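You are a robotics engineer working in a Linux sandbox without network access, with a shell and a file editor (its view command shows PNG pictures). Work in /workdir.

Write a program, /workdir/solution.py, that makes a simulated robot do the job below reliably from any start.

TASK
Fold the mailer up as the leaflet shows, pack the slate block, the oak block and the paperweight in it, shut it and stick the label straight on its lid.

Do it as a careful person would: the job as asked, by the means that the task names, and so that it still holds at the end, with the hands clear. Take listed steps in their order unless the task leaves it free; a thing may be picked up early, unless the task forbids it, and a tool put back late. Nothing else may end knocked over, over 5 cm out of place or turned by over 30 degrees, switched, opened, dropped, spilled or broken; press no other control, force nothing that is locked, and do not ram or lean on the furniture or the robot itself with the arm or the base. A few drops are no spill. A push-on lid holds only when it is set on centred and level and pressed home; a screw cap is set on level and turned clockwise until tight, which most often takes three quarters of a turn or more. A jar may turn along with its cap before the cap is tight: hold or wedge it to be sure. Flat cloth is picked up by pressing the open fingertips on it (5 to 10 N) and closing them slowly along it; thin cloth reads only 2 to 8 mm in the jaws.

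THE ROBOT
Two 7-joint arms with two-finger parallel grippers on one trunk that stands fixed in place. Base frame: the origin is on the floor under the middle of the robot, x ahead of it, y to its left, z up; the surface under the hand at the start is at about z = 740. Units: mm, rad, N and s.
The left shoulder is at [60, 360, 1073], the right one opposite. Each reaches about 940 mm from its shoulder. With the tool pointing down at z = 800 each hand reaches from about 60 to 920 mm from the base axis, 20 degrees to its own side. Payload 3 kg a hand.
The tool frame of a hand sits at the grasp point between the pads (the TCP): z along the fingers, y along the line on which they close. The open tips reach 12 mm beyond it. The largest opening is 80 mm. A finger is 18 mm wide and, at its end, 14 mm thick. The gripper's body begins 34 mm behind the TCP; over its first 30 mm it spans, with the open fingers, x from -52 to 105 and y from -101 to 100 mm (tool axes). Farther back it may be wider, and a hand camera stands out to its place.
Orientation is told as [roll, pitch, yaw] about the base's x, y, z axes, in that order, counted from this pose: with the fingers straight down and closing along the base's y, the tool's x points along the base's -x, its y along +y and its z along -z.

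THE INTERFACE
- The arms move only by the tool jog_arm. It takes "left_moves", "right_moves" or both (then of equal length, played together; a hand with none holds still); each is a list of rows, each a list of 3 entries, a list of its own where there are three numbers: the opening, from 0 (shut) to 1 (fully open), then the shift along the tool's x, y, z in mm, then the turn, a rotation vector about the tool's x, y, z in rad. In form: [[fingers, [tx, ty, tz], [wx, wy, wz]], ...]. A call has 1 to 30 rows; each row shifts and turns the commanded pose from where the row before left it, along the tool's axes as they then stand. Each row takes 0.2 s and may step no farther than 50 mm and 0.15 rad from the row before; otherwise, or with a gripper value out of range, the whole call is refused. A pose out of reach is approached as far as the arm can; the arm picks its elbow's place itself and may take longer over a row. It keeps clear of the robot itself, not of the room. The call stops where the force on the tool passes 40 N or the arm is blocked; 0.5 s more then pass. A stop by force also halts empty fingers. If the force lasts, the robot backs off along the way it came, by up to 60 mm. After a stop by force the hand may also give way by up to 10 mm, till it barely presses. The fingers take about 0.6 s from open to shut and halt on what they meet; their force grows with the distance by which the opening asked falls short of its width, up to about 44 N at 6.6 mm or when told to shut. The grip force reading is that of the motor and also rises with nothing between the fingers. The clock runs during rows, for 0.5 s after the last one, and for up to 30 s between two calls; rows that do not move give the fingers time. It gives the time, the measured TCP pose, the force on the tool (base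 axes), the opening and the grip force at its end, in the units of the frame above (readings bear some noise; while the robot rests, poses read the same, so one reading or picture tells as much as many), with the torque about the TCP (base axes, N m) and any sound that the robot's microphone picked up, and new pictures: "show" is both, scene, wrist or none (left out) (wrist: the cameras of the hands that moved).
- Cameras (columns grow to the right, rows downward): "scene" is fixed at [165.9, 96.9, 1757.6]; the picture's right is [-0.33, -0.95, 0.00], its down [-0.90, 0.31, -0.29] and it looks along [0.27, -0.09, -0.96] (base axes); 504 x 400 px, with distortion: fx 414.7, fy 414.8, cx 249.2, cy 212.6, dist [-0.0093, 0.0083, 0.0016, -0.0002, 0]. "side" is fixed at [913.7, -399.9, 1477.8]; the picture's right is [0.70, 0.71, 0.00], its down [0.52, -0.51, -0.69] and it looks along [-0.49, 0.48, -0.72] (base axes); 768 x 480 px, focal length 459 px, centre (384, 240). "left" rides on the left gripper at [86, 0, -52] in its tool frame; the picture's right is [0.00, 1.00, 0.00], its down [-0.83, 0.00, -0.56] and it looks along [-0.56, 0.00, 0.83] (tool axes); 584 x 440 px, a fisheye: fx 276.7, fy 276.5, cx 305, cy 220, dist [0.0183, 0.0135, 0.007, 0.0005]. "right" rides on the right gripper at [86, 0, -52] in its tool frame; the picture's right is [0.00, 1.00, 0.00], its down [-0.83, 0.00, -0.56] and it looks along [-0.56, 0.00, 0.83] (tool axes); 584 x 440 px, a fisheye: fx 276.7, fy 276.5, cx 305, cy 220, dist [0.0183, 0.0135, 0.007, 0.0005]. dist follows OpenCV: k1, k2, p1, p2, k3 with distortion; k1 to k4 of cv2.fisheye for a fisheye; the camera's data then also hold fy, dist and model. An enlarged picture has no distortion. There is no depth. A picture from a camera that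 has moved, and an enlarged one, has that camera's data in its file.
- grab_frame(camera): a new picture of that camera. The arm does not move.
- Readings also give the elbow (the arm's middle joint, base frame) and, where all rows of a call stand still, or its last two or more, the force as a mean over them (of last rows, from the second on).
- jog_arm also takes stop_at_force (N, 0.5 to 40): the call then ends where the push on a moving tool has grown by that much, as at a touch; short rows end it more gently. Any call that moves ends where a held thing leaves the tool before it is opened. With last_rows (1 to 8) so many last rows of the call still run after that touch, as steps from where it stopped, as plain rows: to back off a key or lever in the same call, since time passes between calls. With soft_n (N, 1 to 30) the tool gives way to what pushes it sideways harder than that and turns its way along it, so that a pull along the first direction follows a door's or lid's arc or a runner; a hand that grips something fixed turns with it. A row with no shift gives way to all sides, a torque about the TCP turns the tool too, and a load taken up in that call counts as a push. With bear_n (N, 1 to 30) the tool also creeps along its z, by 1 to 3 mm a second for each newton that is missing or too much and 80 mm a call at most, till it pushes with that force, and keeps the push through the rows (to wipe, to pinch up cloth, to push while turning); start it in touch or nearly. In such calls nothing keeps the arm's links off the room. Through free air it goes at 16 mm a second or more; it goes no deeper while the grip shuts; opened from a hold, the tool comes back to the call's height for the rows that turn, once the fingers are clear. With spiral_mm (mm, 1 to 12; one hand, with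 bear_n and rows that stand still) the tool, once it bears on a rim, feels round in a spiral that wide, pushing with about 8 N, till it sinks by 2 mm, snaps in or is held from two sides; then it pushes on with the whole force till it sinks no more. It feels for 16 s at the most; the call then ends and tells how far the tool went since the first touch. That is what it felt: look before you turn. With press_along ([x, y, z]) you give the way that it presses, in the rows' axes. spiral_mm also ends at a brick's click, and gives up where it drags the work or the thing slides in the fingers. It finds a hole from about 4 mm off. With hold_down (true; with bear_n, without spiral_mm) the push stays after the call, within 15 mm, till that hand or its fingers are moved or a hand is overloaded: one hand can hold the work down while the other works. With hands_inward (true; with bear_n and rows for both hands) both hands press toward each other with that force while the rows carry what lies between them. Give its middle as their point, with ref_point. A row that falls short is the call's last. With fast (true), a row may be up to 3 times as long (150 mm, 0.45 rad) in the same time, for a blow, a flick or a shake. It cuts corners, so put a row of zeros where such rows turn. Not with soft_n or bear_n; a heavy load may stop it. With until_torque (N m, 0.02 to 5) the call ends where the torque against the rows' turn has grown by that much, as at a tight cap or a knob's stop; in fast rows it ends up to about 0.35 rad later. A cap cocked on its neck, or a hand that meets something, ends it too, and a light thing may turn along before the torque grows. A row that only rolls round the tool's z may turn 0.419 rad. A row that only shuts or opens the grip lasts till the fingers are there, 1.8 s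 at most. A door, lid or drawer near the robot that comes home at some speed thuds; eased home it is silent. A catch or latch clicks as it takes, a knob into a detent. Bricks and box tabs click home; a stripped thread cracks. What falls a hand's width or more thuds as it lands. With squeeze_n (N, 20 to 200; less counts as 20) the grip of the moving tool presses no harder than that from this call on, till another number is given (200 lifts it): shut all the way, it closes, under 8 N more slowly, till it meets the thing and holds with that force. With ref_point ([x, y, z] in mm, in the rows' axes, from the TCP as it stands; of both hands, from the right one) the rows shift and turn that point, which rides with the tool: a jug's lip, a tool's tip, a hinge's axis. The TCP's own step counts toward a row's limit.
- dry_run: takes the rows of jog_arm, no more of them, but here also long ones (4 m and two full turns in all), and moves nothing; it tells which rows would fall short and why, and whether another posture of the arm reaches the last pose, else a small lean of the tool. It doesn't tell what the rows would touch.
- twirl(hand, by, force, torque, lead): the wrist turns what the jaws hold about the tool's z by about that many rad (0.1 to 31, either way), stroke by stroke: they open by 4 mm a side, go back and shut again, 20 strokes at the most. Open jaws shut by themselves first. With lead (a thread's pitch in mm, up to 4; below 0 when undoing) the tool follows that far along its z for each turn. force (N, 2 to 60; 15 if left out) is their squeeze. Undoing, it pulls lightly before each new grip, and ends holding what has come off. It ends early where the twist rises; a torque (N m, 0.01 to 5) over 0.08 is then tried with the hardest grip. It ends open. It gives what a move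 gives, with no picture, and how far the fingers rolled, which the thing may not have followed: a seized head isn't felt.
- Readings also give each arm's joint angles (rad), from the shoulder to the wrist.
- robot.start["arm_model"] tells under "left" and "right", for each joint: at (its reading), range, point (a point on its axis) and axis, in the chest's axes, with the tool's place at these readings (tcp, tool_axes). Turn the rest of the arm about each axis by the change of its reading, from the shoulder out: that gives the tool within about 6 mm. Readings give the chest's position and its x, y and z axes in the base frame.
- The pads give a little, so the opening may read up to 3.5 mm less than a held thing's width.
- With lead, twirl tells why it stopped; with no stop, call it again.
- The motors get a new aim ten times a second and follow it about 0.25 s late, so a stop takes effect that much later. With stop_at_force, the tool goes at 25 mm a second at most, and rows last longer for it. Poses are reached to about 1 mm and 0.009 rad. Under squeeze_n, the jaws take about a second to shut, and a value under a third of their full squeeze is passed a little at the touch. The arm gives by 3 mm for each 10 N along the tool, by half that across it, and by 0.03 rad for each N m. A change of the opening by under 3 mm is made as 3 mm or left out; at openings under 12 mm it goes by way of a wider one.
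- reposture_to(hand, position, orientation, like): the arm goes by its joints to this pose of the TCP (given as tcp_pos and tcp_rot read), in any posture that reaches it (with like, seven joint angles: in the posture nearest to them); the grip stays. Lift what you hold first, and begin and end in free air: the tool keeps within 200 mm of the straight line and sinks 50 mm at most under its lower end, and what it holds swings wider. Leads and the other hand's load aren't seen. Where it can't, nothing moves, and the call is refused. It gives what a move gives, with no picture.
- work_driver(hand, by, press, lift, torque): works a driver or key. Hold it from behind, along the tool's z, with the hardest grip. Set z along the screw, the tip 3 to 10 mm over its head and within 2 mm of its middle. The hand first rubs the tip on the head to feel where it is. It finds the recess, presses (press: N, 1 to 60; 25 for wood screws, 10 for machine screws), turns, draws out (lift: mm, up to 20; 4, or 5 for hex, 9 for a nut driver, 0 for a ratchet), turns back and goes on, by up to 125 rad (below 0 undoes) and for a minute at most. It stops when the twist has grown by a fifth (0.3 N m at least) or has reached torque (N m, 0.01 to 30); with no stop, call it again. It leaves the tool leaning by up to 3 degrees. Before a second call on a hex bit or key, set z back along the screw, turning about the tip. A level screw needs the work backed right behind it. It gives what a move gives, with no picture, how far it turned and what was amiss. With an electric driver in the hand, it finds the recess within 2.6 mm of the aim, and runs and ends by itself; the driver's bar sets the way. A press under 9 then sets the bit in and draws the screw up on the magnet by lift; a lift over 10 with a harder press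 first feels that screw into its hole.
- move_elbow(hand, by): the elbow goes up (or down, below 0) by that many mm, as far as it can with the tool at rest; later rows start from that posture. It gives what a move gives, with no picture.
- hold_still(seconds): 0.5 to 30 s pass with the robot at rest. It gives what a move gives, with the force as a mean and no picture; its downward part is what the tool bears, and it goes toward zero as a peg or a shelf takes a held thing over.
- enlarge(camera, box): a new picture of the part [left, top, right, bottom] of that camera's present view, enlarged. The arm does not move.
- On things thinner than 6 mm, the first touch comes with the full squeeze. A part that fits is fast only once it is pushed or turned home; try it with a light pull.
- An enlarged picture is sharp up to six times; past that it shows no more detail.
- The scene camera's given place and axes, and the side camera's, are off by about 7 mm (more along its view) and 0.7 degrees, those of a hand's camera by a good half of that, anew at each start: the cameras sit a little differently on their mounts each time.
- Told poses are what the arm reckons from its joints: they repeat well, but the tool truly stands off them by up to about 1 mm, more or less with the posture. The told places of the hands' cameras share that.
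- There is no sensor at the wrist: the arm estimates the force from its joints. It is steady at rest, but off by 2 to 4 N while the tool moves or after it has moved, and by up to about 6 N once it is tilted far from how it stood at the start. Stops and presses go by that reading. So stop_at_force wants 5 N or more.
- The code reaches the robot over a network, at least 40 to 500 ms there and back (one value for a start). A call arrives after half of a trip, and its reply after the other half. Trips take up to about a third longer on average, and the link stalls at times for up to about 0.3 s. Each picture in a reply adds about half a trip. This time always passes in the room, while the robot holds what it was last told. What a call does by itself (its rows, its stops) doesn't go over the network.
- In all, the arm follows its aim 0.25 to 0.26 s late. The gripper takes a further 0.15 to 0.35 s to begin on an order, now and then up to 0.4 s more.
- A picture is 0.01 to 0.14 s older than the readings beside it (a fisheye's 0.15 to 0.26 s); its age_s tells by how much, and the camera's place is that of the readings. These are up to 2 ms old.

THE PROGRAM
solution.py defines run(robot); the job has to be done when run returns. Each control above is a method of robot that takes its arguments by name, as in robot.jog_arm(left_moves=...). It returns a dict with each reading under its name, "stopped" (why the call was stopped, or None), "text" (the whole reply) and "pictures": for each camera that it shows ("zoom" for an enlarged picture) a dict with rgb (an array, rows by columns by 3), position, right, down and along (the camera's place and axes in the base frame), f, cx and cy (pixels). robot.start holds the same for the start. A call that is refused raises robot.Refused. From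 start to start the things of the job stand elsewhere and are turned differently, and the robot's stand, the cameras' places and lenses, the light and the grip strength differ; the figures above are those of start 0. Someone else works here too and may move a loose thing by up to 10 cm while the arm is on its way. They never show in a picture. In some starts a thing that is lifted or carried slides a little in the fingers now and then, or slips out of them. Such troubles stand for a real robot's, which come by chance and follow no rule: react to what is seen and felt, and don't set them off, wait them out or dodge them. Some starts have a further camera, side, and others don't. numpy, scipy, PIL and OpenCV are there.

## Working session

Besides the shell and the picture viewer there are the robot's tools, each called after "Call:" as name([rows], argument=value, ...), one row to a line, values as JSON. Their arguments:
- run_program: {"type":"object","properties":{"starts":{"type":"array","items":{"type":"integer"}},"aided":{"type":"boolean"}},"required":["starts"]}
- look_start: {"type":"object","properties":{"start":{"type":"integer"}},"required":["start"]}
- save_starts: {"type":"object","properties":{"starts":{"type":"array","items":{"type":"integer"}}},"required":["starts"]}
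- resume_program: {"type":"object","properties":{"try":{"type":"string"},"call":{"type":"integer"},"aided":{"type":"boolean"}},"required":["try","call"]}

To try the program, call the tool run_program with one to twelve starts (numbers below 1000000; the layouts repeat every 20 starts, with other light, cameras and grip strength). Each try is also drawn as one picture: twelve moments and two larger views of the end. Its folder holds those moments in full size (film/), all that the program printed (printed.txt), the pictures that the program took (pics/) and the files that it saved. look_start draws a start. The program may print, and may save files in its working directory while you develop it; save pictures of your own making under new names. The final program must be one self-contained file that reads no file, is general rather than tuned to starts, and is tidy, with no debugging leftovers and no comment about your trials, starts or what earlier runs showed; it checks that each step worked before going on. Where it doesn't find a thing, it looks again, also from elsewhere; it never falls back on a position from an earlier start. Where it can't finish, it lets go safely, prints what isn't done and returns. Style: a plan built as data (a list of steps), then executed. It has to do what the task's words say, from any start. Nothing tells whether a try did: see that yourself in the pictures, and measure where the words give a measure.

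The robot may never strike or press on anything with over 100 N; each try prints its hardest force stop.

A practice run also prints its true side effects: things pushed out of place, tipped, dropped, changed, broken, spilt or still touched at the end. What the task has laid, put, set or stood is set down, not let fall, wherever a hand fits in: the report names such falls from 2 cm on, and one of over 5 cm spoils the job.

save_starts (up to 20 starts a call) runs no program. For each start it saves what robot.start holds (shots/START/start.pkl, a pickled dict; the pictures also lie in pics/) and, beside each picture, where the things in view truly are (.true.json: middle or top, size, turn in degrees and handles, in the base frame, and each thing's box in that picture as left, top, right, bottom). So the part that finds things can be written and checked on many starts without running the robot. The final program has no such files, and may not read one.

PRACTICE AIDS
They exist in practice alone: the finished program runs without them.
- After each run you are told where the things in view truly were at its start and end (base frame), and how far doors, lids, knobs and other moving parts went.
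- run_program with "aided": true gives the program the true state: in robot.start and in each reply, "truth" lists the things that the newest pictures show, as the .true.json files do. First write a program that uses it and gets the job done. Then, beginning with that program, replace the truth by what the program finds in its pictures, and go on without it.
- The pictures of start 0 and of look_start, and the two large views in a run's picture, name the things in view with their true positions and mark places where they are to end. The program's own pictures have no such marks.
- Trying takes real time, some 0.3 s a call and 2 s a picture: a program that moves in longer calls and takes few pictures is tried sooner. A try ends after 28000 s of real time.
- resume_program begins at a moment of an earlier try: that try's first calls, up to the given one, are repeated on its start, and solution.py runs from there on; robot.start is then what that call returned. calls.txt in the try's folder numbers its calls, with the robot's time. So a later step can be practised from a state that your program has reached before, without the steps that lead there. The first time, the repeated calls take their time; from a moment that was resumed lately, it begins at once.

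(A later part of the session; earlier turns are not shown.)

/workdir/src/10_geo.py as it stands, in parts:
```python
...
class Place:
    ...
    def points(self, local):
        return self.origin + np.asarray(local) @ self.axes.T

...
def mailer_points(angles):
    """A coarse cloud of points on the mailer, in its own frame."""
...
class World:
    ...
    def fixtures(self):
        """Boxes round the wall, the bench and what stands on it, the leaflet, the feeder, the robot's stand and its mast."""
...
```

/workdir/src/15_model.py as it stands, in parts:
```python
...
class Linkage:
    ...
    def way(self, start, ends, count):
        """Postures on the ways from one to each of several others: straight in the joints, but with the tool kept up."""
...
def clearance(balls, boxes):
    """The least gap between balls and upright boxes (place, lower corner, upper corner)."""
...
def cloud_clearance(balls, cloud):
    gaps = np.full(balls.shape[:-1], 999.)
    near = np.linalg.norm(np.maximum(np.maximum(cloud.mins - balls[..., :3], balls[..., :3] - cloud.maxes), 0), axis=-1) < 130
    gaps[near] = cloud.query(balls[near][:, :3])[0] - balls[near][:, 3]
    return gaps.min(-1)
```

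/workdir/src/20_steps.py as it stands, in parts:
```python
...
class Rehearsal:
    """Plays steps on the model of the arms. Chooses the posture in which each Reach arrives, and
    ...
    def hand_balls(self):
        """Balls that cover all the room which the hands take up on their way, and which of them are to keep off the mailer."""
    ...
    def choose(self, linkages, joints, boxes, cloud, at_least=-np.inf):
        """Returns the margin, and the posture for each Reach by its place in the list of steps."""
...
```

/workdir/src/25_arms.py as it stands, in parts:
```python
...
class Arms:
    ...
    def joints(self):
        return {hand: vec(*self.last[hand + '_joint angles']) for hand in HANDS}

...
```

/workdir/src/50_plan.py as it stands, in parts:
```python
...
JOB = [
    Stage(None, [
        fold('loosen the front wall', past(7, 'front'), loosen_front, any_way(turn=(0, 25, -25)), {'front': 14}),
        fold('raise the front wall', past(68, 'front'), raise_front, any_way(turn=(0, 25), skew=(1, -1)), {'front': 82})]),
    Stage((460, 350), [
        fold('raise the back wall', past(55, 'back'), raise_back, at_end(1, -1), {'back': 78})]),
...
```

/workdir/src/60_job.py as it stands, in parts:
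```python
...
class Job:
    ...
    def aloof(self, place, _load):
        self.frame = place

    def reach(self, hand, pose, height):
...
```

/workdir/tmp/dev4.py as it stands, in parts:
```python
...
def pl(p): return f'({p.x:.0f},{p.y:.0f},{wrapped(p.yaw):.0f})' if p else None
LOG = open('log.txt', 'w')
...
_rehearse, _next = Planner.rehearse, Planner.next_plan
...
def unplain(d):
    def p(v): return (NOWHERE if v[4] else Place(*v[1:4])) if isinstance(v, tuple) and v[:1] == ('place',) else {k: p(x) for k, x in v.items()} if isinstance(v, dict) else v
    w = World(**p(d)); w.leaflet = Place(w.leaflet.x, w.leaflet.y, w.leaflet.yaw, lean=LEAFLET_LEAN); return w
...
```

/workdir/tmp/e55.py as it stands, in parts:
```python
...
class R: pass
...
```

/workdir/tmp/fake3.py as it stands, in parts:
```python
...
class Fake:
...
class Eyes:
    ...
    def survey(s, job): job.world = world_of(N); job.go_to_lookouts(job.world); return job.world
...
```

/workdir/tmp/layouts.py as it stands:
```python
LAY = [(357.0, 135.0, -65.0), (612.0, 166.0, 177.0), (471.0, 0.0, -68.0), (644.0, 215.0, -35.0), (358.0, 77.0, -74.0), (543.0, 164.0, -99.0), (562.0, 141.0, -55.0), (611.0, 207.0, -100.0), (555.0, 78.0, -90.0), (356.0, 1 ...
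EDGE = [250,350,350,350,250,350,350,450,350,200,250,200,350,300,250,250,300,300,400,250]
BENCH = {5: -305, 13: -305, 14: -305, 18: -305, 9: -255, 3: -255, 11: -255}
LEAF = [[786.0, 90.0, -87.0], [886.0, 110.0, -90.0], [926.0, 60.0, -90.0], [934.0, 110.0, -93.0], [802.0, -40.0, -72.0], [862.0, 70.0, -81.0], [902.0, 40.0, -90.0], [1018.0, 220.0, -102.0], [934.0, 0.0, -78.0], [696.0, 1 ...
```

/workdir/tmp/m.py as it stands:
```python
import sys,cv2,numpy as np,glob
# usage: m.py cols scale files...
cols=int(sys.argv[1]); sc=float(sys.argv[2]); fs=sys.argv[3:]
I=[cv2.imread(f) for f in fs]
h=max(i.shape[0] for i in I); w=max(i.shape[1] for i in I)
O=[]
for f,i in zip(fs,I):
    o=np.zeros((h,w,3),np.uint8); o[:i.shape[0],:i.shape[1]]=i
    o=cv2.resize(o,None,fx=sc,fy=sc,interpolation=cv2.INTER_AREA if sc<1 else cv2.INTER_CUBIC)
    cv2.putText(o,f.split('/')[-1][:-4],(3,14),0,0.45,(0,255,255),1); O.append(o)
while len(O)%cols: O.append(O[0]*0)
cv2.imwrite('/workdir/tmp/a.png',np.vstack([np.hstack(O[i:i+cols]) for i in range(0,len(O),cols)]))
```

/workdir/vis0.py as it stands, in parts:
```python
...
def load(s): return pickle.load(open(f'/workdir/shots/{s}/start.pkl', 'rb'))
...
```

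```bash
cd /workdir && for s in 209 229; do echo "== $s"; grep -E ' > |SETBACK|STUCK' runs/112_start$s/log.txt | cut -c1-170 | tail -n +6 | head -42; done; for d in runs/112_*; do echo $d $(grep -oE "r [0-9]+s\)" $d/log.txt 2>/dev/null | tr -dc '0-9\n' | paste -sd+ | python3 -c "print(eval(input() or '0'))"); done
```

```text
== 209
139 t=256 (370,96,-90) [F=82] > raise the back wall  1,l,r m=15 (2r 1s)
183 t=341 (364,98,-90) [F=82 B=78] > move the paperweight aside ['(555,305,0)'] l,0,300.0 m=18 (113r 27s)
203 t=402 (364,98,-90) [F=82 B=78] > slide the mailer (475,140,-78) -1,l m=6 (7r 2s)
219 t=428 (475,140,-78) [F=82 B=77] > fold the right ears in  1,l,r m=10 (3r 1s)
257 t=500 (475,140,-78) [F=82 B=64 rFe=87 rBe=87] > raise the right side  1,l,r m=5 (4r 1s)
280 t=540 (476,141,-78) [F=82 B=65 rFe=87 rBe=87 rO=39] > roll the right side in  1,l,r m=25 (2r 1s)
318 t=606 (475,140,-77) [F=89 B=89 rI=90] > slide the mailer (460,100,-78) -1,l m=25 (49r 13s)
335 t=644 (461,99,-78) [F=89 B=89 rI=90] > fold the left ears in  -1,r,l m=12 (3r 1s)
372 t=713 (461,100,-78) [F=89 B=89 rI=90 lFe=87 lBe=87] > raise the left side  -1,r,l m=25 (4r 2s)
398 t=760 (461,100,-77) [F=89 B=89 rI=90 lFe=87 lBe=87 lO=37] > roll the left side in  -1,r,l m=21 (2r 1s)
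429 t=814 (462,100,-77) [F=89 B=89 rI=90 lI=90] > pack the slate block  l,180,300.0 m=2 (1652r 102s)
   SETBACK call 436 step 8M: the jaws lost what they held
444 t=865 (462,100,-77) [F=89 B=89 rI=90 lI=90] > pack the slate block  l,180,300.0 m=3 (15r 1s)
465 t=906 (462,101,-77) [F=89 B=89 rI=90 lI=90] > slide the mailer (550,100,-90) -1,r m=25 (960r 43s)
480 t=956 (550,100,-90) [F=89 B=89 rI=90 lI=90] > pack the oak block  l,0,140.0 m=10 (175r 8s)
   SETBACK call 489 step 13M: the jaws lost what they held
   SETBACK call 494 step 4T: the left hand felt nothing under it
502 t=1008 (550,101,-90) [F=89 B=89 rI=90 lI=90] > move the oak block aside ['(305,-120,0)'] r,270,60.0 m=3 (413r 8s)
   SETBACK call 505 step 2C: the oak block is not where it was
512 t=1029 (550,101,-90) [F=89 B=89 rI=90 lI=90] > move the oak block aside ['(305,-120,0)'] r,270,60.0 m=3 (439r 8s)
   SETBACK call 515 step 2C: the oak block is not where it was
522 t=1051 (551,101,-90) [F=89 B=89 rI=90 lI=90] > move the oak block aside ['(305,-120,0)'] r,270,60.0 m=4 (435r 8s)
   SETBACK call 525 step 2C: the oak block is not where it was
532 t=1073 (550,101,-89) [F=89 B=89 rI=90 lI=90] > pack the oak block  r,180,60.0 m=-20 (165r 8s)
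   SETBACK call 538 step 6C: the right jaws shut to 3 mm
546 t=1102 (524,101,-91) [F=89 B=89 rI=90 lI=90] > move the paperweight aside ['(680,505,0)'] l,90,60.0 m=16 (60r 1s)
566 t=1130 (524,101,-91) [F=89 B=89 rI=90 lI=90] > move the oak block aside ['(305,-145,0)'] r,270,60.0 m=-0 (3335r 113s)
   SETBACK call 569 step 2C: the oak block is not where it was
576 t=1171 (524,101,-91) [F=89 B=89 rI=90 lI=90] > move the oak block aside ['(305,-145,0)'] r,270,60.0 m=-1 (541r 11s)
   SETBACK call 579 step 2C: the oak block is not where it was
586 t=1195 (524,101,-91) [F=89 B=89 rI=90 lI=90] > move the oak block aside ['(305,-145,0)'] r,270,60.0 m=-0 (541r 10s)
   SETBACK call 589 step 2C: the oak block is not where it was
596 t=1220 (523,101,-91) [F=89 B=89 rI=90 lI=90] > move the oak block aside ['(305,-145,0)'] r,270,60.0 m=-1 (530r 10s)
   SETBACK call 599 step 2C: the oak block is not where it was
606 t=1244 (523,101,-91) [F=89 B=89 rI=90 lI=90] > move the oak block aside ['(305,-145,0)'] l,270,60.0 m=-0 (530r 10s)
== 229
151 t=282 (356,194,-97) [F=82] > slide the mailer (340,35,-102) -1,l m=25 (2r 1s)
167 t=306 (338,35,-102) [F=82] > raise the back wall  -1,r,l m=4 (2r 1s)
210 t=390 (331,34,-101) [F=82 B=79] > move the oak block aside ['(655,-195,90)'] r,0,60.0 m=3 (838r 60s)
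235 t=457 (331,34,-101) [F=82 B=79] > move the paperweight aside ['(580,305,0)'] l,0,140.0 m=22 (16r 2s)
   SETBACK call 243 step 8M: the jaws lost what they held
258 t=491 (331,34,-101) [F=82 B=79] > move the paperweight aside ['(580,305,0)'] l,90,140.0 m=16 (29r 3s)
280 t=529 (331,34,-101) [F=82 B=79] > slide the mailer (475,140,-78) 1,l m=-12 (4r 1s)
   SETBACK call 282 step 1R: a pose was out of reach
290 t=543 (331,34,-101) [F=82 B=80] > slide the mailer (445,140,-90) 1,l m=-24 (300r 66s)
   SETBACK call 292 step 1R: a pose was out of reach
300 t=584 (331,34,-101) [F=82 B=79] > slide the mailer (445,140,-102) -1,l m=24 (248r 60s)
320 t=644 (444,140,-102) [F=82 B=77 L=3] > fold the right ears in  1,l,r m=18 (1r 0s)
358 t=712 (444,141,-102) [F=82 B=64 rFe=87 rBe=87] > move the paperweight aside ['(305,-145,0)'] l,90,300.0 m=-6 (534r 20s)
   SETBACK look 25: the mailer is not to be seen standing on the table
384 t=779 (503,124,-95) ERR[-2.6, 54.7],0.3 [F=67 B=11 rFe=38 rBe=24 rI=90 rLw=110 lFe=-9 lBe=20 lO=35 lT=49 lI=64 lLw=111] > raise the front wall  1,l,r,0,1 m=25 (1r 0s)
   SETBACK look 27: the mailer is not to be seen standing on the table
   SETBACK look 28: the mailer is not to be seen standing on the table
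427 t=873 (517,130,-93) ERR[-2.3, 65.7],-0.3 [F=61 B=14 rFe=10 rBe=7 rI=90 rLw=110 lBe=5 lO=62 lT=49 lI=62 lLw=111] > raise the front wall  1,l,r,0,1 m=25 (1r 0s)
   SETBACK call 441 step 7M: stopped in row 6 (right hand): the force on the tool passed its limit at 40 N (the readings are from after the stop); the commanded pose is n
   SETBACK look 30: the mailer is not to be seen standing on the table
461 t=942 (459,132,-82) ERR[-0.0, 8.3],5.3 [F=82 B=-5 L=-3 K=116 rFe=13 rBe=69 rI=90 lFe=17 lBe=6 lO=8 lT=3 lI=3 lLw=32] > raise the back wall  -1,r,l m=6 (3r 1s)
   SETBACK call 466 step 4C: the right jaws shut to 9 mm
476 t=974 (457,144,-74) ERR[-0.7, 13.9],5.6 [F=82 B=-11 K=100 rFe=13 rBe=69 rI=90 lFe=17 lBe=6 lO=8 lT=3 lI=3 lLw=32] > raise the back wall  -1,r,l m=10 (3r 1s)
   SETBACK call 482 step 4C: the right jaws shut to 9 mm
   SETBACK look 33: the mailer is not to be seen standing on the table
   SETBACK look 34: the mailer is not to be seen standing on the table
507 t=1033 (445,154,-73) ERR[-1.5, -5.9],-0.5 [F=82 L=11 K=3 rFe=13 rBe=84 rO=19 lFe=13 lBe=6 lT=3 lI=3 lLw=4] > slide the mailer (370,95,-90) -1,r m=25 (7r 4s)
   SETBACK call 513 step 4C: the right jaws shut to 11 mm
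523 t=1075 (472,167,-71) ERR[-0.6, -2.2],-0.1 [F=58 B=11 L=4 K=8 rFe=20 rBe=84 rO=7 lFe=9 lO=3 lT=3] > raise the front wall  1,l,r,0,1 m=25 (1r 0s)
551 t=1131 (496,172,-56) [F=35 B=22 L=5 K=6 rFe=20 rBe=84 rO=5 lFe=9] > raise the front wall  1,l,r,0,1 m=25 (1r 0s)
   SETBACK call 565 step 8M: stopped in row 9 (right hand): the force on the tool passed its limit at 40 N (the readings are from after the stop); the commanded pose is n
578 t=1175 (514,197,-49) [F=54 B=18 L=4 rFe=20 rBe=84 rO=5 lFe=9] > raise the front wall  1,l,r,0,-1 m=25 (5r 1s)
606 t=1235 (507,209,-44) [F=54 B=10 L=7 rFe=20 rBe=84 rO=6 lFe=9] > raise the front wall  1,l,r,0,-1 m=24 (1r 0s)
   SETBACK call 620 step 8M: stopped in row 14 (right hand): the force on the tool passed its limit at 40 N (the readings are from after the stop); the commanded pose is 
633 t=1284 (523,247,-48) [F=34 B=30 L=3 K=7 rFe=20 rBe=84 rO=6 lFe=8] > raise the front wall  1,l,r,0,-1 m=5 (16r 2s)
   SETBACK call 645 step 8M: stopped in row 14 (right hand): the force on the tool passed its limit at 40 N (the readings are from after the stop); the commanded pose is 
657 t=1329 (532,262,-49) [F=57 B=14 L=6 rFe=30 rBe=84 rO=22 lFe=10 lO=13 lI=-3] > raise the front wall  1,l,r,0,1 m=0 (16r 2s)
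runs/112_start209 402
runs/112_start220 100
runs/112_start221 101
runs/112_start223 214
runs/112_start224 136
runs/112_start227 184
runs/112_start229 247
runs/112_start230 82
runs/112_start232 77
runs/112_start234 662
runs/112_start237 107
runs/112_start238 34
```

```bash
cd /workdir && ls runs/112_start238/w*.pkl | sort -V | tail -1; ls runs/112_start227/w*.pkl | sort -V | tail -1; cat > tmp/r2.py <<'EOF'
"""one planning step from a saved world, with the margins of each way: python3 tmp/r2.py RUN CALL LAYOUT code"""
import sys, time
ARGS = sys.argv[1:]; __name__ = 'x'
exec(open('/workdir/tmp/fake3.py').read())
d = glob.glob(f'/workdir/runs/{ARGS[0]}*')[0]; N = int(ARGS[2]); LOG = open('/workdir/tmp/r1.log', 'w')
W = unplain(pickle.load(open(f'{d}/w{ARGS[1]}.pkl', 'rb'))['world'])
world_of = lambda n: W
print('mailer', pl(W.mailer), 'edge', W.edge, 'bench', W.bench, 'leaflet', pl(W.leaflet), 'feeder', pl(W.feeder), {n: pl(p) for n, p in W.blocks.items()})
job = Job(Fake(N)); job.eyes.survey(job); P = job.planner; TASKS = {t.name: t for s in JOB for t in s.tasks}
def why(world, task, way):
    plan = _rehearse(P, world, task, way, -900); R = Rehearsal(plan.steps, P.arms.aim); reach, aloof = R.hand_balls(); cloud = cKDTree(world.mailer.points(mailer_points(world.angles)))
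    print(task.name, list(way.values()), f'm={plan.margin:.0f} boxes', [round(float(clearance(reach, [b]))) for b in world.fixtures()], 'cloud', round(float(cloud_clearance(reach[aloof], cloud))) if aloof.any() else None,
          'arm', round(float(R.choose(P.linkages, P.arms.joints(), world.fixtures(), cloud)[0])))
    return plan
exec(ARGS[3])
EOF
export OMP_NUM_THREADS=1 OPENBLAS_NUM_THREADS=1
python3 tmp/r2.py 112_start238 381 18 "
for n in BLOCKS:
  for way in TASKS['pack the '+n].ways[:8]: why(W, TASKS['pack the '+n], way)" 2>&1 | cut -c1-200
python3 tmp/r2.py 112_start227 476 7 "
for way in TASKS['pack the paperweight'].ways: why(W, TASKS['pack the paperweight'], way)" 2>&1 | cut -c1-200;  grep -E ' > |SETBACK|STUCK|look ' runs/112_start227/log.txt | cut -c1-250 | sed -n '3,12p;28,40p'
```

```text
runs/112_start238/w381.pkl
runs/112_start227/w476.pkl
mailer (507,89,-77) edge 400.0 bench -305.0 leaflet (957,130,-108) feeder (647,381,-83) {'slate block': '(817,-150,91)', 'oak block': '(730,-120,0)', 'paperweight': '(731,-253,180)'}
pack the slate block ['right', 0, 60.0] m=-1000 boxes [355, 4, 120, 20, 176, 209, 474] cloud 65 arm -999
pack the slate block ['right', 180, 60.0] m=-1000 boxes [355, 4, 66, 20, 176, 209, 474] cloud 74 arm -999
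pack the slate block ['left', 0, 60.0] m=-1000 boxes [144, 4, 120, 20, 176, 209, 474] cloud 65 arm -999
pack the slate block ['left', 180, 60.0] m=-1000 boxes [144, 4, 66, 20, 176, 209, 474] cloud 74 arm -999
pack the slate block ['right', 0, 140.0] m=-1002 boxes [355, 55, 120, 20, 176, 209, 474] cloud 83 arm -999
pack the slate block ['right', 180, 140.0] m=-1002 boxes [355, 55, 66, 20, 176, 209, 474] cloud 94 arm -999
pack the slate block ['left', 0, 140.0] m=-1002 boxes [144, 55, 120, 20, 176, 209, 474] cloud 83 arm -999
pack the slate block ['left', 180, 140.0] m=-1002 boxes [144, 55, 66, 20, 176, 209, 474] cloud 94 arm -999
pack the oak block ['right', 0, 60.0] m=14 boxes [381, 51, 117, 63, 187, 219, 483] cloud 62 arm 16
pack the oak block ['right', 180, 60.0] m=14 boxes [381, 51, 117, 116, 187, 219, 483] cloud 10 arm 16
pack the oak block ['left', 0, 60.0] m=-1000 boxes [144, 51, 117, 63, 187, 219, 483] cloud 62 arm -999
pack the oak block ['left', 180, 60.0] m=-1000 boxes [144, 51, 117, 116, 187, 219, 483] cloud 10 arm -999
pack the oak block ['right', 0, 140.0] m=12 boxes [381, 82, 117, 63, 187, 219, 483] cloud 81 arm 16
pack the oak block ['right', 180, 140.0] m=12 boxes [381, 82, 117, 116, 187, 219, 483] cloud 45 arm 16
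pack the oak block ['left', 0, 140.0] m=-1002 boxes [144, 82, 117, 63, 187, 219, 483] cloud 81 arm -999
pack the oak block ['left', 180, 140.0] m=-1002 boxes [144, 82, 117, 116, 187, 219, 483] cloud 45 arm -999
pack the paperweight ['right', 0, 60.0] m=-33 boxes [428, -32, 16, 154, 215, 223, 487] cloud 76 arm 17
pack the paperweight ['right', 180, 60.0] m=-33 boxes [428, -32, 6, 153, 215, 223, 487] cloud 76 arm 17
pack the paperweight ['left', 0, 60.0] m=-1000 boxes [144, -32, 16, 154, 215, 223, 487] cloud 76 arm -999
pack the paperweight ['left', 180, 60.0] m=-1000 boxes [144, -32, 6, 153, 215, 223, 487] cloud 76 arm -999
pack the paperweight ['right', 0, 140.0] m=-35 boxes [428, -32, 16, 154, 215, 223, 487] cloud 101 arm 17
pack the paperweight ['right', 180, 140.0] m=-35 boxes [428, -32, 6, 153, 215, 223, 487] cloud 101 arm 17
pack the paperweight ['left', 0, 140.0] m=-1002 boxes [144, -32, 16, 154, 215, 223, 487] cloud 101 arm -999
pack the paperweight ['left', 180, 140.0] m=-1002 boxes [144, -32, 6, 153, 215, 223, 487] cloud 101 arm -999
mailer (556,71,-78) edge 450.0 bench -355.0 leaflet (992,210,-102) feeder (755,389,-102) {'paperweight': '(874,-294,0)'}
pack the paperweight ['right', 0, 60.0] m=-1000 boxes [396, -31, -22, 186, 264, 262, 534] cloud 76 arm -999
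pack the paperweight ['right', 180, 60.0] m=-1000 boxes [396, -31, -23, 186, 264, 262, 534] cloud 76 arm -999
pack the paperweight ['left', 0, 60.0] m=-1000 boxes [97, -31, -22, 186, 264, 262, 534] cloud 76 arm -999
pack the paperweight ['left', 180, 60.0] m=-1000 boxes [97, -31, -23, 186, 264, 262, 534] cloud 76 arm -999
pack the paperweight ['right', 0, 140.0] m=-1002 boxes [396, -23, -22, 186, 264, 262, 534] cloud 100 arm -999
pack the paperweight ['right', 180, 140.0] m=-1002 boxes [396, -23, -23, 186, 264, 262, 534] cloud 100 arm -999
pack the paperweight ['left', 0, 140.0] m=-1002 boxes [97, -23, -22, 186, 264, 262, 534] cloud 100 arm -999
pack the paperweight ['left', 180, 140.0] m=-1002 boxes [97, -23, -23, 186, 264, 262, 534] cloud 100 arm -999
pack the paperweight ['right', 0, 300.0] m=-1006 boxes [396, -23, -15, 186, 264, 262, 534] cloud 163 arm -999
pack the paperweight ['right', 180, 300.0] m=-1006 boxes [396, -23, -15, 186, 264, 262, 534] cloud 163 arm -999
pack the paperweight ['left', 0, 300.0] m=-1006 boxes [97, -23, -15, 186, 264, 262, 534] cloud 163 arm -999
pack the paperweight ['left', 180, 300.0] m=-1006 boxes [97, -23, -15, 186, 264, 262, 534] cloud 163 arm -999
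   look 4 {'s': '(701,-182,56)', 'o': '(681,-300,55)', 'p': '(768,-47,51)'} feeder (755,389,-102) filled 50 label None {'s': '(701,-182,-124)', 'o': '(681,-299,-125)', 'p': '(767,-47,-128)', 'l': '(755,388,-102)'}
52 t=109 (611,208,-100) [F=9] > raise the front wall  1,l,r,25,1 m=15 (16r 1s)
   look 5 {'s': '(701,-182,56)', 'o': '(681,-300,55)', 'p': '(768,-47,51)'} feeder (755,389,-102) filled 46 label None {'s': '(701,-182,-124)', 'o': '(681,-299,-125)', 'p': '(767,-47,-128)', 'l': '(755,388,-102)'}
80 t=171 (612,207,-100) [F=82] > move the slate block aside ['(655,-195,0)'] r,0,60.0 m=24 (8r 5s)
   look 7 {'s': '(655,-195,0)', 'o': '(681,-300,55)', 'p': '(768,-47,51)'} feeder (755,389,-102) filled 49 label None {'s': '(655,-195,-180)', 'o': '(681,-299,-125)', 'p': '(767,-47,-128)', 'l': '(755,388,-102)'}
104 t=216 (612,207,-100) [F=82] > move the paperweight aside ['(780,-295,0)'] r,90,60.0 m=18 (230r 17s)
   look 9 {'s': '(655,-195,0)', 'o': '(681,-300,55)', 'p': '(780,-295,0)'} feeder (755,389,-102) filled 49 label None {'s': '(655,-195,-180)', 'o': '(681,-299,-125)', 'p': '(779,-296,-180)', 'l': '(755,388,-102)'}
128 t=274 (612,207,-100) [F=82] > slide the mailer (525,-5,-90) 1,l m=25 (2r 1s)
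   look 10 {'s': '(655,-195,0)', 'o': '(681,-300,55)', 'p': '(780,-295,0)'} feeder (755,389,-102) filled 3 label None {'s': '(655,-195,-180)', 'o': '(681,-299,-125)', 'p': '(779,-296,-180)', 'l': '(755,388,-102)'}
143 t=302 (524,-5,-90) [F=82] > raise the back wall  1,l,r m=20 (1r 1s)
378 t=801 (557,70,-78) [F=89 B=89 rI=90 lFe=87 lBe=87 lO=38] > roll the left side in  -1,r,l m=25 (2r 1s)
   look 20 {'s': '(780,-195,0)', 'o': '(681,-300,55)', 'p': '(780,-295,0)'} feeder (755,389,-102) filled 13 label None {'s': '(782,-196,-180)', 'o': '(681,-299,-125)', 'p': '(779,-296,-180)', 'l': '(755,388,-102)'}
413 t=870 (556,70,-78) [F=89 B=89 rI=90 lI=90] > move the paperweight aside ['(605,-245,0)'] r,90,60.0 m=24 (474r 8s)
   SETBACK call 421 step 6C: the right jaws shut to 0 mm
   look 22 {'s': '(780,-195,0)', 'o': '(681,-300,55)', 'p': '(874,-294,0)'} feeder (755,389,-102) filled 16 label None {'s': '(782,-196,-180)', 'o': '(681,-299,-125)', 'p': '(873,-293,-180)', 'l': '(755,388,-102)'}
431 t=911 (556,71,-78) [F=89 B=89 rI=90 lI=90] > pack the slate block  r,0,60.0 m=15 (2455r 98s)
   look 24 {'o': '(681,-300,55)', 'p': '(874,-294,0)'} feeder (755,389,-102) filled 2616 label None {'s': '(540,106,12)', 'o': '(681,-299,-125)', 'p': '(873,-293,-180)', 'l': '(755,388,-102)'}
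453 t=984 (556,71,-78) [F=89 B=89 rI=90 lI=90] > pack the oak block  r,0,140.0 m=-2 (1333r 27s)
   look 26 {'p': '(874,-294,0)'} feeder (755,389,-102) filled 5247 label None {'s': '(537,119,12)', 'o': '(547,81,12)', 'p': '(873,-293,-180)', 'l': '(755,388,-102)'}
```

```bash
cd /workdir && for s in 220 237; do echo "== $s"; ls -la --time-style=full-iso runs/112_start$s | grep -E "log.txt|calls|solution"; grep -E ' > |SETBACK|STUCK' runs/112_start$s/log.txt | cut -c1-150 | tail -4; tail -4 runs/112_start$s/log.txt | cut -c1-220; done; for d in runs/112_*; do echo $d $(stat -c %y $d/log.txt | cut -c12-19) $(grep -c SLOW $d/log.txt); done; grep -n -A3 "^358 " runs/112_start229/log.txt | cut -c1-200; awk '$1+0>=358 && $1+0<=372 && /^  [0-9]/' runs/112_start229/log.txt | cut -c1-170
```

```text
== 220
-rw-r--r--   1 agent agent  69826 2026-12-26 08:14:11.806067852 +0000 log.txt
-rw-r--r--   1 agent agent 131220 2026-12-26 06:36:50.289354282 +0000 solution.py
   SETBACK call 687 step 1R: reposture_to was refused: the controller broke the call off; the robot may have moved
690 t=1466 (446,31,-88) [F=89 B=89 L=91 K=90 rI=90 rLw=88 lI=90 lLw=88] > press the label down  l,-65 m=25 (3r 0s)
   SETBACK call 692 step 1R: reposture_to was refused: the controller broke the call off; the robot may have moved
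695 t=1474 (446,31,-88) [F=89 B=89 L=91 K=90 rI=90 rLw=88 lI=90 lLw=88] > press the label down  r,-65 m=25 (4r 1s)
  692 1R repo t=1474 SLOW105 [rT=92 lLw=89 lI=86] m[446, 31, 741],-88,0 l[2,3,-2]w80 r[0,1,-2]w80
   SETBACK call 692 step 1R: reposture_to was refused: the controller broke the call off; the robot may have moved
   look 40 {} feeder (547,407,-72) filled 4800 label (446,18,-88) {'s': '(439,83,2)', 'o': '(440,43,-178)', 'p': '(442,-7,2)', 'l': '(445,18,-88)'}
695 t=1474 (446,31,-88) [F=89 B=89 L=91 K=90 rI=90 rLw=88 lI=90 lLw=88] > press the label down  r,-65 m=25 (4r 1s)
== 237
-rw-r--r--   1 agent agent  73485 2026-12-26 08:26:26.914067852 +0000 log.txt
-rw-r--r--   1 agent agent 131220 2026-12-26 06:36:51.502384606 +0000 solution.py
   SETBACK call 712 step 1R: reposture_to was refused: the controller broke the call off; the robot may have moved
715 t=1588 (445,36,-88) [F=89 B=89 L=91 K=90 rI=90 rLw=88 lI=90 lLw=88] > press the label down  l,-65 m=25 (3r 0s)
   SETBACK call 717 step 1R: reposture_to was refused: the controller broke the call off; the robot may have moved
720 t=1596 (445,36,-88) [F=89 B=89 L=91 K=90 rI=90 rLw=88 lI=90 lLw=88] > press the label down  r,-65 m=25 (4r 0s)
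  717 1R repo t=1596 SLOW160 [lLw=88 rT=94 lI=87] m[446, 35, 741],-87,0 l[-2,-1,-1]w80 r[0,-2,0]w80
   SETBACK call 717 step 1R: reposture_to was refused: the controller broke the call off; the robot may have moved
   look 42 {} feeder (542,396,-83) filled 4939 label (442,20,-88) {'s': '(436,86,-178)', 'o': '(440,47,-177)', 'p': '(444,-1,-177)', 'l': '(442,19,-88)'}
720 t=1596 (445,36,-88) [F=89 B=89 L=91 K=90 rI=90 rLw=88 lI=90 lLw=88] > press the label down  r,-65 m=25 (4r 0s)
runs/112_start209 07:09:26 4
runs/112_start220 08:14:11 13
runs/112_start221 07:01:50 3
runs/112_start223 07:09:14 3
runs/112_start224 07:05:08 1
runs/112_start227 07:02:27 2
runs/112_start229 07:08:17 3
runs/112_start230 07:02:43 1
runs/112_start232 07:02:19 1
runs/112_start234 07:17:45 7
runs/112_start237 08:26:26 14
runs/112_start238 06:49:19 1
352:358 t=712 (444,141,-102) [F=82 B=64 rFe=87 rBe=87] > move the paperweight aside ['(305,-145,0)'] l,90,300.0 m=-6 (534r 20s)
353-       hands vs boxes [193, 78, 213, 51, 49, 63, 369]
354-  359 1R repo t=737 [] m[444, 141, 741],-102,0 l[-1,0,-1]w80 r[1,-1,-1]w80
355-  360 1R jog_ t=740 [B=66] m[444, 141, 741],-102,0 l[0,0,-1]w76@[-188.9,98.7,140.0] r[1,-1,-1]w80
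  359 1R repo t=737 [] m[444, 141, 741],-102,0 l[-1,0,-1]w80 r[1,-1,-1]w80
  360 1R jog_ t=740 [B=66] m[444, 141, 741],-102,0 l[0,0,-1]w76@[-188.9,98.7,140.0] r[1,-1,-1]w80
  362 3M jog_ t=742 [B=67] m[448, 126, 785],-94,57 l[0,1,-1]w76@[-187.6,119.7,44.7] r[1,-2,0]w80
  363 4M jog_ t=744 [B=67] m[448, 126, 786],-95,58 l[0,0,-1]w76@[-189.6,116.7,17.1] r[1,-2,0]w80
  364 5M jog_ t=745 [B=67] m[448, 126, 786],-95,58 l[0,0,-2]w52@[-189.7,116.6,16.9] r[1,-2,0]w80
  365 8M jog_ t=749 [F=82] m[448, 126, 786],-95,58 l[-1,0,1]w52@[-190.1,116.6,300.6] r[0,-1,0]w80
  366 10M jog_ t=752 [F=82 rFe=94 rBe=86] m[448, 126, 786],-95,58 l[0,-1,0]w52@[45.5,-1.6,300.5] r[1,-1,0]w80
  367 11M jog_ t=757 [rFe=94 rBe=86 F=82] m[448, 126, 786],-95,58 l[-1,1,-1]w52@[282.6,-118.7,41.8] r[2,0,0]w80
  368 12M jog_ t=758 [rFe=94 rBe=86] m[448, 126, 786],-95,58 l[-1,1,0]w52@[282.9,-118.7,26.2] r[2,0,0]w80
  369 13T jog_ t=759 [rFe=94 rBe=86] m[448, 126, 786],-95,58 l[0,0,-2]w52@[283.7,-118.5,16.9] r[2,0,0]w80
  370 14M jog_ t=760 [rFe=94 rBe=86] m[448, 126, 786],-95,58 l[-1,0,0]w52@[281.1,-118.9,17.7] r[2,0,0]w80
  371 15M jog_ t=761 [rFe=94 rBe=86] m[448, 126, 786],-95,58 l[-1,0,-1]w76@[281.1,-118.8,17.9] r[2,0,0]w80
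  372 16M jog_ t=763 [rFe=94 rBe=86 F=82] m[448, 126, 786],-95,58 l[1,0,1]w76@[281.1,-119.0,56.5] r[2,0,0]w80
```

```bash
cd /workdir && python3 tmp/m.py 3 0.85 runs/112_start229/film/0[4-7]*.png runs/112_start209/film/11*.png runs/112_start227/film/11*.png; ls runs/112_start229/film
```

```text
00_0s.png
01_76s.png
02_123s.png
03_251s.png
04_422s.png
05_575s.png
06_678s.png
07_843s.png
08_974s.png
09_1131s.png
10_1235s.png
11_1329s.png
```

View /workdir/tmp/a.png

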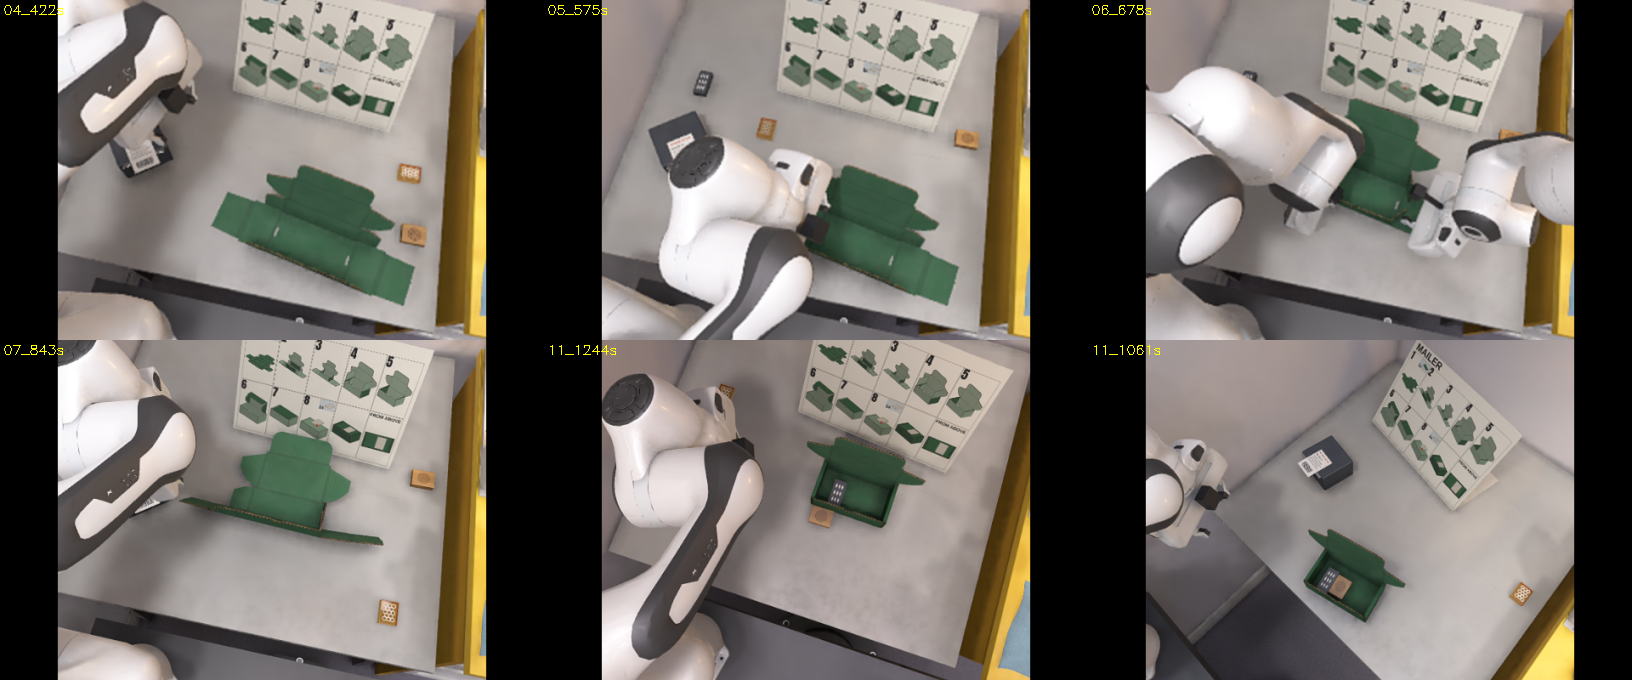

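```bash
cd /workdir && grep -n " > lay the label" runs/112_start220/log.txt runs/112_start237/log.txt | cut -c1-200; awk '/ > lay the label/{f=1} f' runs/112_start220/log.txt | tail -n +18 | cut -c1-190 | head -40; echo; grep SLOW runs/112_start237/log.txt | cut -c1-170; for d in runs/112_start2{21,23,24,30,32,34}; do grep SLOW $d/log.txt | cut -c1-40 | tr '\n' ' '; echo; done
```

```text
runs/112_start220/log.txt:616:639 t=1367 (448,31,-88) [F=89 B=89 L=91 K=90 rI=90 rLw=88 lI=90 lLw=88] > lay the label on  1,r,l,0,0,25 m=14 (1r 0s)
runs/112_start237/log.txt:647:665 t=1487 (446,35,-88) [F=89 B=89 L=91 K=90 rI=90 rLw=88 lI=90 lLw=88] > lay the label on  1,r,l,0,0,25 m=14 (1r 0s)
  654 13R jog_ t=1404 [L=92 B=90 rLw=88 K=88 F=90 lT=93 rI=88] m[447, 31, 741],-88,0 l[1,3,-2]w0@[15.1,9.3,150.2] r[0,1,-3]w80
  655 14R repo t=1406 [L=92 B=90 rLw=88 K=88 F=90 lT=93 rI=88] m[447, 31, 741],-88,0 l[0,2,-1]w0 r[-1,0,-1]w80
  656 14R jog_ t=1408 [L=92 B=90 rLw=88 K=88 F=90 lT=93 rI=88] m[447, 31, 741],-88,0 l[0,3,-1]w0 r[-1,0,-2]w16@[51.0,105.4,246.5]
   label_end 36 3.6526256220913176 true 3.0 tilt 50
  658 15C jog_ t=1410 [L=92 K=88 F=90 rLw=88 B=90 lT=93 rI=88] m[447, 31, 741],-88,0 l[2,2,-1]w0@[15.0,-12.7,152.6] r[0,0,-2]w16
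  659 15C jog_ t=1414 [L=91 K=88 F=90 rLw=88 rI=88 B=90 lT=93] m[447, 31, 741],-88,0 l[1,2,-3]w0@[14.7,-32.6,104.6] r[1,0,-1]w16
  660 16M jog_ t=1415 [L=91 K=88 F=90 rLw=88 rI=88 B=90 lT=93] m[447, 31, 741],-88,0 l[-1,2,-2]w0@[14.9,-35.5,94.8] r[1,1,-1]w16
  661 17M jog_ t=1417 [L=91 K=88 F=90 B=90 rLw=88 rI=88] m[446, 31, 741],-88,0 l[1,3,-2]w0 r[-1,0,-2]w16@[30.6,61.0,111.4]
  662 18M jog_ t=1419 [L=91 B=90 K=88 F=90 rLw=88 rI=88] m[446, 31, 741],-88,0 l[0,3,-2]w0 r[-1,1,-1]w16@[19.0,35.7,91.8]
  663 19T jog_ t=1421 [L=91 B=90 K=88 F=90 rLw=88 rI=88] m[446, 31, 741],-88,0 l[0,2,-2]w0 r[0,1,-3]w16@[19.0,35.9,85.3]
  664 20P jog_ t=1422 [L=91 B=90 K=88 F=90 rLw=88 rI=88] m[446, 31, 741],-88,0 l[0,2,-2]w0 r[2,3,-10]w15@[18.7,36.1,85.2]
  665 20P jog_ t=1423 [L=91 B=90 K=88 F=90 rLw=88 rI=88] m[446, 31, 741],-88,0 l[0,3,-2]w0 r[0,1,-10]w16@[18.7,36.1,85.1]
  666 22M jog_ t=1424 [L=91 B=91 K=88 F=90 rLw=88 rI=88] m[446, 31, 741],-88,0 l[1,4,-1]w16@[14.8,-28.9,99.3] r[0,1,-9]w16
  667 23M jog_ t=1428 [L=91 B=91 F=90 K=88 rLw=88 rI=88] m[446, 31, 741],-88,0 l[1,1,-2]w16@[14.7,-64.6,99.8] r[0,1,-8]w16
  668 24M jog_ t=1430 [L=91 B=91 rLw=88 rI=88 K=88 F=90] m[446, 31, 741],-88,0 l[0,2,-2]w16@[15.6,-132.8,163.0] r[0,1,-8]w16
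  669 25M jog_ t=1432 SLOW124 [L=91 B=91 rLw=88 rI=88 K=88 F=90] m[446, 31, 741],-88,0 l[0,2,-1]w16 r[0,1,-1]w16@[18.7,35.4,98.8]
  670 26M jog_ t=1434 SLOW152 [F=90 K=88 B=91 L=91 rLw=88 rI=88] m[446, 31, 741],-88,0 l[0,2,-1]w16 r[-1,2,0]w16@[54.7,112.2,170.4]
  671 29R jog_ t=1436 SLOW143 [B=91 L=91 rLw=88 rI=88 lT=93 lBe=90] m[446, 31, 741],-88,0 l[-1,3,0]w16@[15.2,-133.5,300.0] r[0,0,-1]w16
  672 29R repo t=1438 SLOW213 [B=91 L=91 rLw=88 rI=88 lT=93 lBe=90] m[446, 31, 741],-88,0 l[2,3,1]w16 r[-1,2,-1]w16
  673 29R repo t=1440 SLOW211 [B=91 L=91 rLw=88 rI=88 lT=93 lBe=90] m[446, 31, 741],-88,0 l[2,1,0]w16 r[0,1,-3]w16
  674 29R jog_ t=1442 SLOW204 [B=91 L=91 rLw=88 rI=88 lT=93 lBe=90] m[446, 31, 741],-88,0 l[2,1,0]w80@[-289.1,-5.9,320.0] r[1,1,-2]w16
  675 30R jog_ t=1443 SLOW124 [L=91 B=91 rLw=88 rI=88 lT=93 lLw=89] m[446, 31, 741],-88,0 l[2,1,0]w80 r[0,2,0]w16@[54.8,111.5,300.3]
  676 30R repo t=1446 SLOW279 [rT=92 lLw=89 lI=86] m[446, 31, 741],-88,0 l[2,1,0]w80 r[0,1,-2]w16
  677 30R jog_ t=1448 SLOW206 [rT=92 lLw=89 lI=86] m[446, 31, 741],-88,0 l[2,1,0]w80 r[1,1,0]w80@[320.2,-27.3,320.4]
   look 37 {} feeder (547,407,-72) filled 4793 label (446,18,-88) {'s': '(439,83,2)', 'o': '(440,43,-178)', 'p': '(442,-7,2)', 'l': '(445,18,-88)'}
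680 t=1448 (447,31,-88) [F=89 B=89 L=91 K=90 rI=90 rLw=88 lI=90 lLw=88] > press the label down  l,-90 m=25 (1r 0s)
  681 1R REFUSED reposture_to was refused: the controller broke the call off; the robot may have moved
  682 1R repo t=1457 SLOW139 [rT=92 lLw=89 lI=86] m[446, 31, 741],-88,0 l[2,2,0]w80 r[0,0,-2]w80
   SETBACK call 682 step 1R: reposture_to was refused: the controller broke the call off; the robot may have moved
   look 38 {} feeder (547,407,-72) filled 4798 label (446,18,-88) {'s': '(439,83,2)', 'o': '(440,43,-178)', 'p': '(442,-7,2)', 'l': '(445,18,-88)'}
685 t=1457 (447,32,-88) [F=89 B=89 L=91 K=90 rI=90 rLw=88 lI=90 lLw=88] > press the label down  r,-90 m=25 (2r 0s)
  686 1R REFUSED reposture_to was refused: the controller broke the call off; the robot may have moved
  687 1R repo t=1466 SLOW181 [rT=92 lLw=89 lI=86] m[446, 31, 741],-88,0 l[2,1,-1]w80 r[0,3,-2]w80
   SETBACK call 687 step 1R: reposture_to was refused: the controller broke the call off; the robot may have moved
   look 39 {} feeder (547,407,-72) filled 4805 label (446,18,-88) {'s': '(439,83,2)', 'o': '(440,43,-178)', 'p': '(442,-7,2)', 'l': '(445,18,-88)'}
690 t=1466 (446,31,-88) [F=89 B=89 L=91 K=90 rI=90 rLw=88 lI=90 lLw=88] > press the label down  l,-65 m=25 (3r 0s)
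  691 1R REFUSED reposture_to was refused: the controller broke the call off; the robot may have moved
  692 1R repo t=1474 SLOW105 [rT=92 lLw=89 lI=86] m[446, 31, 741],-88,0 l[2,3,-2]w80 r[0,1,-2]w80
   SETBACK call 692 step 1R: reposture_to was refused: the controller broke the call off; the robot may have moved
   look 40 {} feeder (547,407,-72) filled 4800 label (446,18,-88) {'s': '(439,83,2)', 'o': '(440,43,-178)', 'p': '(442,-7,2)', 'l': '(445,18,-88)'}

  71 10W hold t=163 SLOW10 [rFe=-11 F=140 lFe=-11] m[536, 119, 741],-71,0 l[-1,-3,-18]w80 r[4,1,-4]w80
  433 1R repo t=975 SLOW9 [lI=88] m[457, 30, 741],-90,0 l[-1,0,2]w80 r[0,-1,-1]w80
  694 25M jog_ t=1555 SLOW110 [L=92 B=91 rLw=88 rI=87 F=89 lT=93] m[446, 35, 741],-87,0 l[-3,0,4]w16 r[2,-2,1]w17@[19.0,32.8,97.4]
  695 26M jog_ t=1557 SLOW213 [F=89 B=91 L=92 rLw=88 rI=87 lT=93] m[446, 35, 741],-87,0 l[-3,1,4]w16 r[1,0,0]w17@[56.2,109.5,168.2]
  696 29R jog_ t=1559 SLOW188 [B=91 L=92 rLw=88 rI=87 lT=93 lBe=90] m[446, 35, 741],-87,0 l[-2,1,4]w16@[11.5,-135.6,300.9] r[1,0,0]w17
  697 29R repo t=1561 SLOW252 [B=91 L=92 rLw=88 rI=87 lT=93 lBe=90] m[446, 35, 741],-87,0 l[-2,0,1]w16 r[2,-1,0]w17
  698 29R repo t=1564 SLOW257 [B=91 L=92 rLw=88 rI=87 lT=93 lBe=90] m[446, 35, 741],-87,0 l[-4,1,1]w16 r[2,0,0]w17
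  699 29R jog_ t=1565 SLOW225 [B=91 L=92 rLw=88 rI=87 lT=93 lBe=90] m[446, 35, 741],-87,0 l[-4,1,1]w80@[-285.5,-1.4,320.0] r[2,0,0]w17
  700 30R jog_ t=1567 SLOW177 [L=92 B=91 rLw=88 rI=87 lT=93 lLw=88] m[446, 35, 741],-87,0 l[-4,1,0]w80 r[2,-2,0]w17@[55.6,110.0,299.9]
  701 30R repo t=1570 SLOW336 [lLw=88 rT=94 lI=87] m[446, 35, 741],-87,0 l[-3,2,1]w80 r[0,-2,0]w17
  702 30R jog_ t=1572 SLOW223 [lLw=88 rT=94 lI=87] m[446, 35, 741],-87,0 l[-3,2,1]w80 r[0,-2,0]w80@[323.5,-33.3,319.8]
  707 1R repo t=1580 SLOW131 [lLw=88 rT=94 lI=87] m[446, 35, 741],-87,0 l[-2,0,0]w80 r[0,-2,0]w80
  712 1R repo t=1588 SLOW136 [lLw=88 rT=94 lI=87] m[446, 35, 741],-87,0 l[-2,-1,0]w80 r[0,-2,0]w80
  717 1R repo t=1596 SLOW160 [lLw=88 rT=94 lI=87] m[446, 35, 741],-87,0 l[-2,-1,-1]w80 r[0,-2,0]w80
  79 1R repo t=168 SLOW9 [F=83] m[612, 1   126 6M jog_ t=246 SLOW10 [F=81] m[489,   389 1R repo t=789 SLOW8 [lT=92 lFe=90  
  64 10W hold t=142 SLOW12 [rFe=-6 F=138   389 1R repo t=807 SLOW9 [lI=87] m[474,   430 1R repo t=915 SLOW9 [lT=92 lFe=90] 
  483 1R repo t=946 SLOW8 [rT=91 lT=87]  
  23 1R repo t=59 SLOW10 [] m[387, 94, 7 
  24 1R repo t=53 SLOW9 [] m[484, 141, 7 
  66 10W hold t=150 SLOW8 [rFe=-11 F=140   111 24W hold t=241 SLOW9 [rO=3 rBe=-6    373 1R repo t=803 SLOW9 [lT=92 lFe=89    396 1R repo t=877 SLOW8 [lI=88] m[492,   436 1R repo t=981 SLOW8 [rT=88] m[459,   459 1R repo t=1052 SLOW8 [lT=92 lBe=90   490 1R repo t=1140 SLOW9 [K=48 rI=91 F 
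```

```bash
cd /workdir && sed -n 100,160p src/45_pack.py; ls runs/112_start220/ | head -8; ls runs/112_start220/pics 2>/dev/null | tail -3
```

```text
    """Lowers the label far end first, pins that end and lets the near end go."""
    def rising(slope):
        return rot(X, -slope) @ -Y

    def held(slope, length, opening=0):
        return far_end + length * rising(slope) + 3 * LABEL_PADS[:, 2], R, opening

    def lower(job):
        """The jaws take more of the label at one time than at another, so the pinning hand looks how far it hangs out of them."""
        surplus = job.eyes.label_end(presser, job.frame, far_end + aloft, -rising(49))
        if surplus is None:
            job.world = replace(job.world, peeled=None, feeder=NOWHERE)
            raise Mishap('the label is not in the jaws')
        job.move({hand: [shifted(held(49, 85 + surplus), z=aloft[2])]}, 8)
        job.move({hand: [held(slope, length + surplus) for slope, length in ((49, 85), (44, 85), (35, 84.5), (25, 83))]}, 4)
        job.offset[hand] = surplus * rising(18)

    far_end, aloft = vec(x, 42, 69.5), vec(0, 20, 18)
    pin, parted = tip_at(vec(x, 26, 69), -Z, attitude(bearing, 45, bearing), 16), shifted(held(18, 82, 16), 0, 5.6, 5.6)
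    return [Reach(hand, shifted(held(49, 85), *aloft), 200), Reach(presser, shifted(backed(pin, 110), z=85), 200),
            Call(lower), move(hand, held(18, 82), 4),
            move(presser, backed(pin, 40), 25), move(presser, shifted(pin, z=8), 8), *bear_down(presser, pin, 10),
            note(peeled=None), move(hand, parted, 4), move(hand, shifted(parted, y=-36), 2), move(hand, backed(shifted(parted, y=-40), 90), 15),
            let_up(presser, pin), move(presser, backed(pin, 120), 25)]


def stick_label(world, side, worker, holder, skew, slew, steep):
    """`skew` turns the pinning hand aside, `slew` and `steep` the carrying one, for the sake of their arms."""
    worker, side, slew = grasp = world.peeled or (worker, side, slew)
    R, holder = LABEL_PADS @ rot(Y, slew), HANDS[worker == 'left']
    peel = [] if world.peeled else [Aloof(world.feeder.seen_from(side), ()), *peel_label(worker, R, steep), note(peeled=grasp)]
    return [*peel, Within(world.mailer.seen_from(side)),
            *lay_label(worker, R, holder, 15 * side, 90 + skew * side * (1 if holder == 'left' else -1))]


def press_label(world, hand, bearing):
    dabs = [tip_at(vec(0, y, 68 + .03 * y), -Z, attitude(bearing, 10, bearing), 16) for y in (17, 1, -15, -31, 33)]
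    return [Within(world.label), Reach(hand, shifted(dabs[0], z=25), HIGH),
            *[step for dab in dabs for step in (move(hand, shifted(dab, z=7), 8), *bear_down(hand, dab, 9), move(hand, shifted(dab, z=7), 5))]]


REST = {'left': (vec(430, 320, 320), attitude(150), FULL), 'right': (vec(430, -290, 320), attitude(215), FULL)}


log.txt
looks.pkl
pics
printed.txt
solution.py
w104.pkl
w125.pkl
w141.pkl
742_left.png
743_right.json
743_right.png
```

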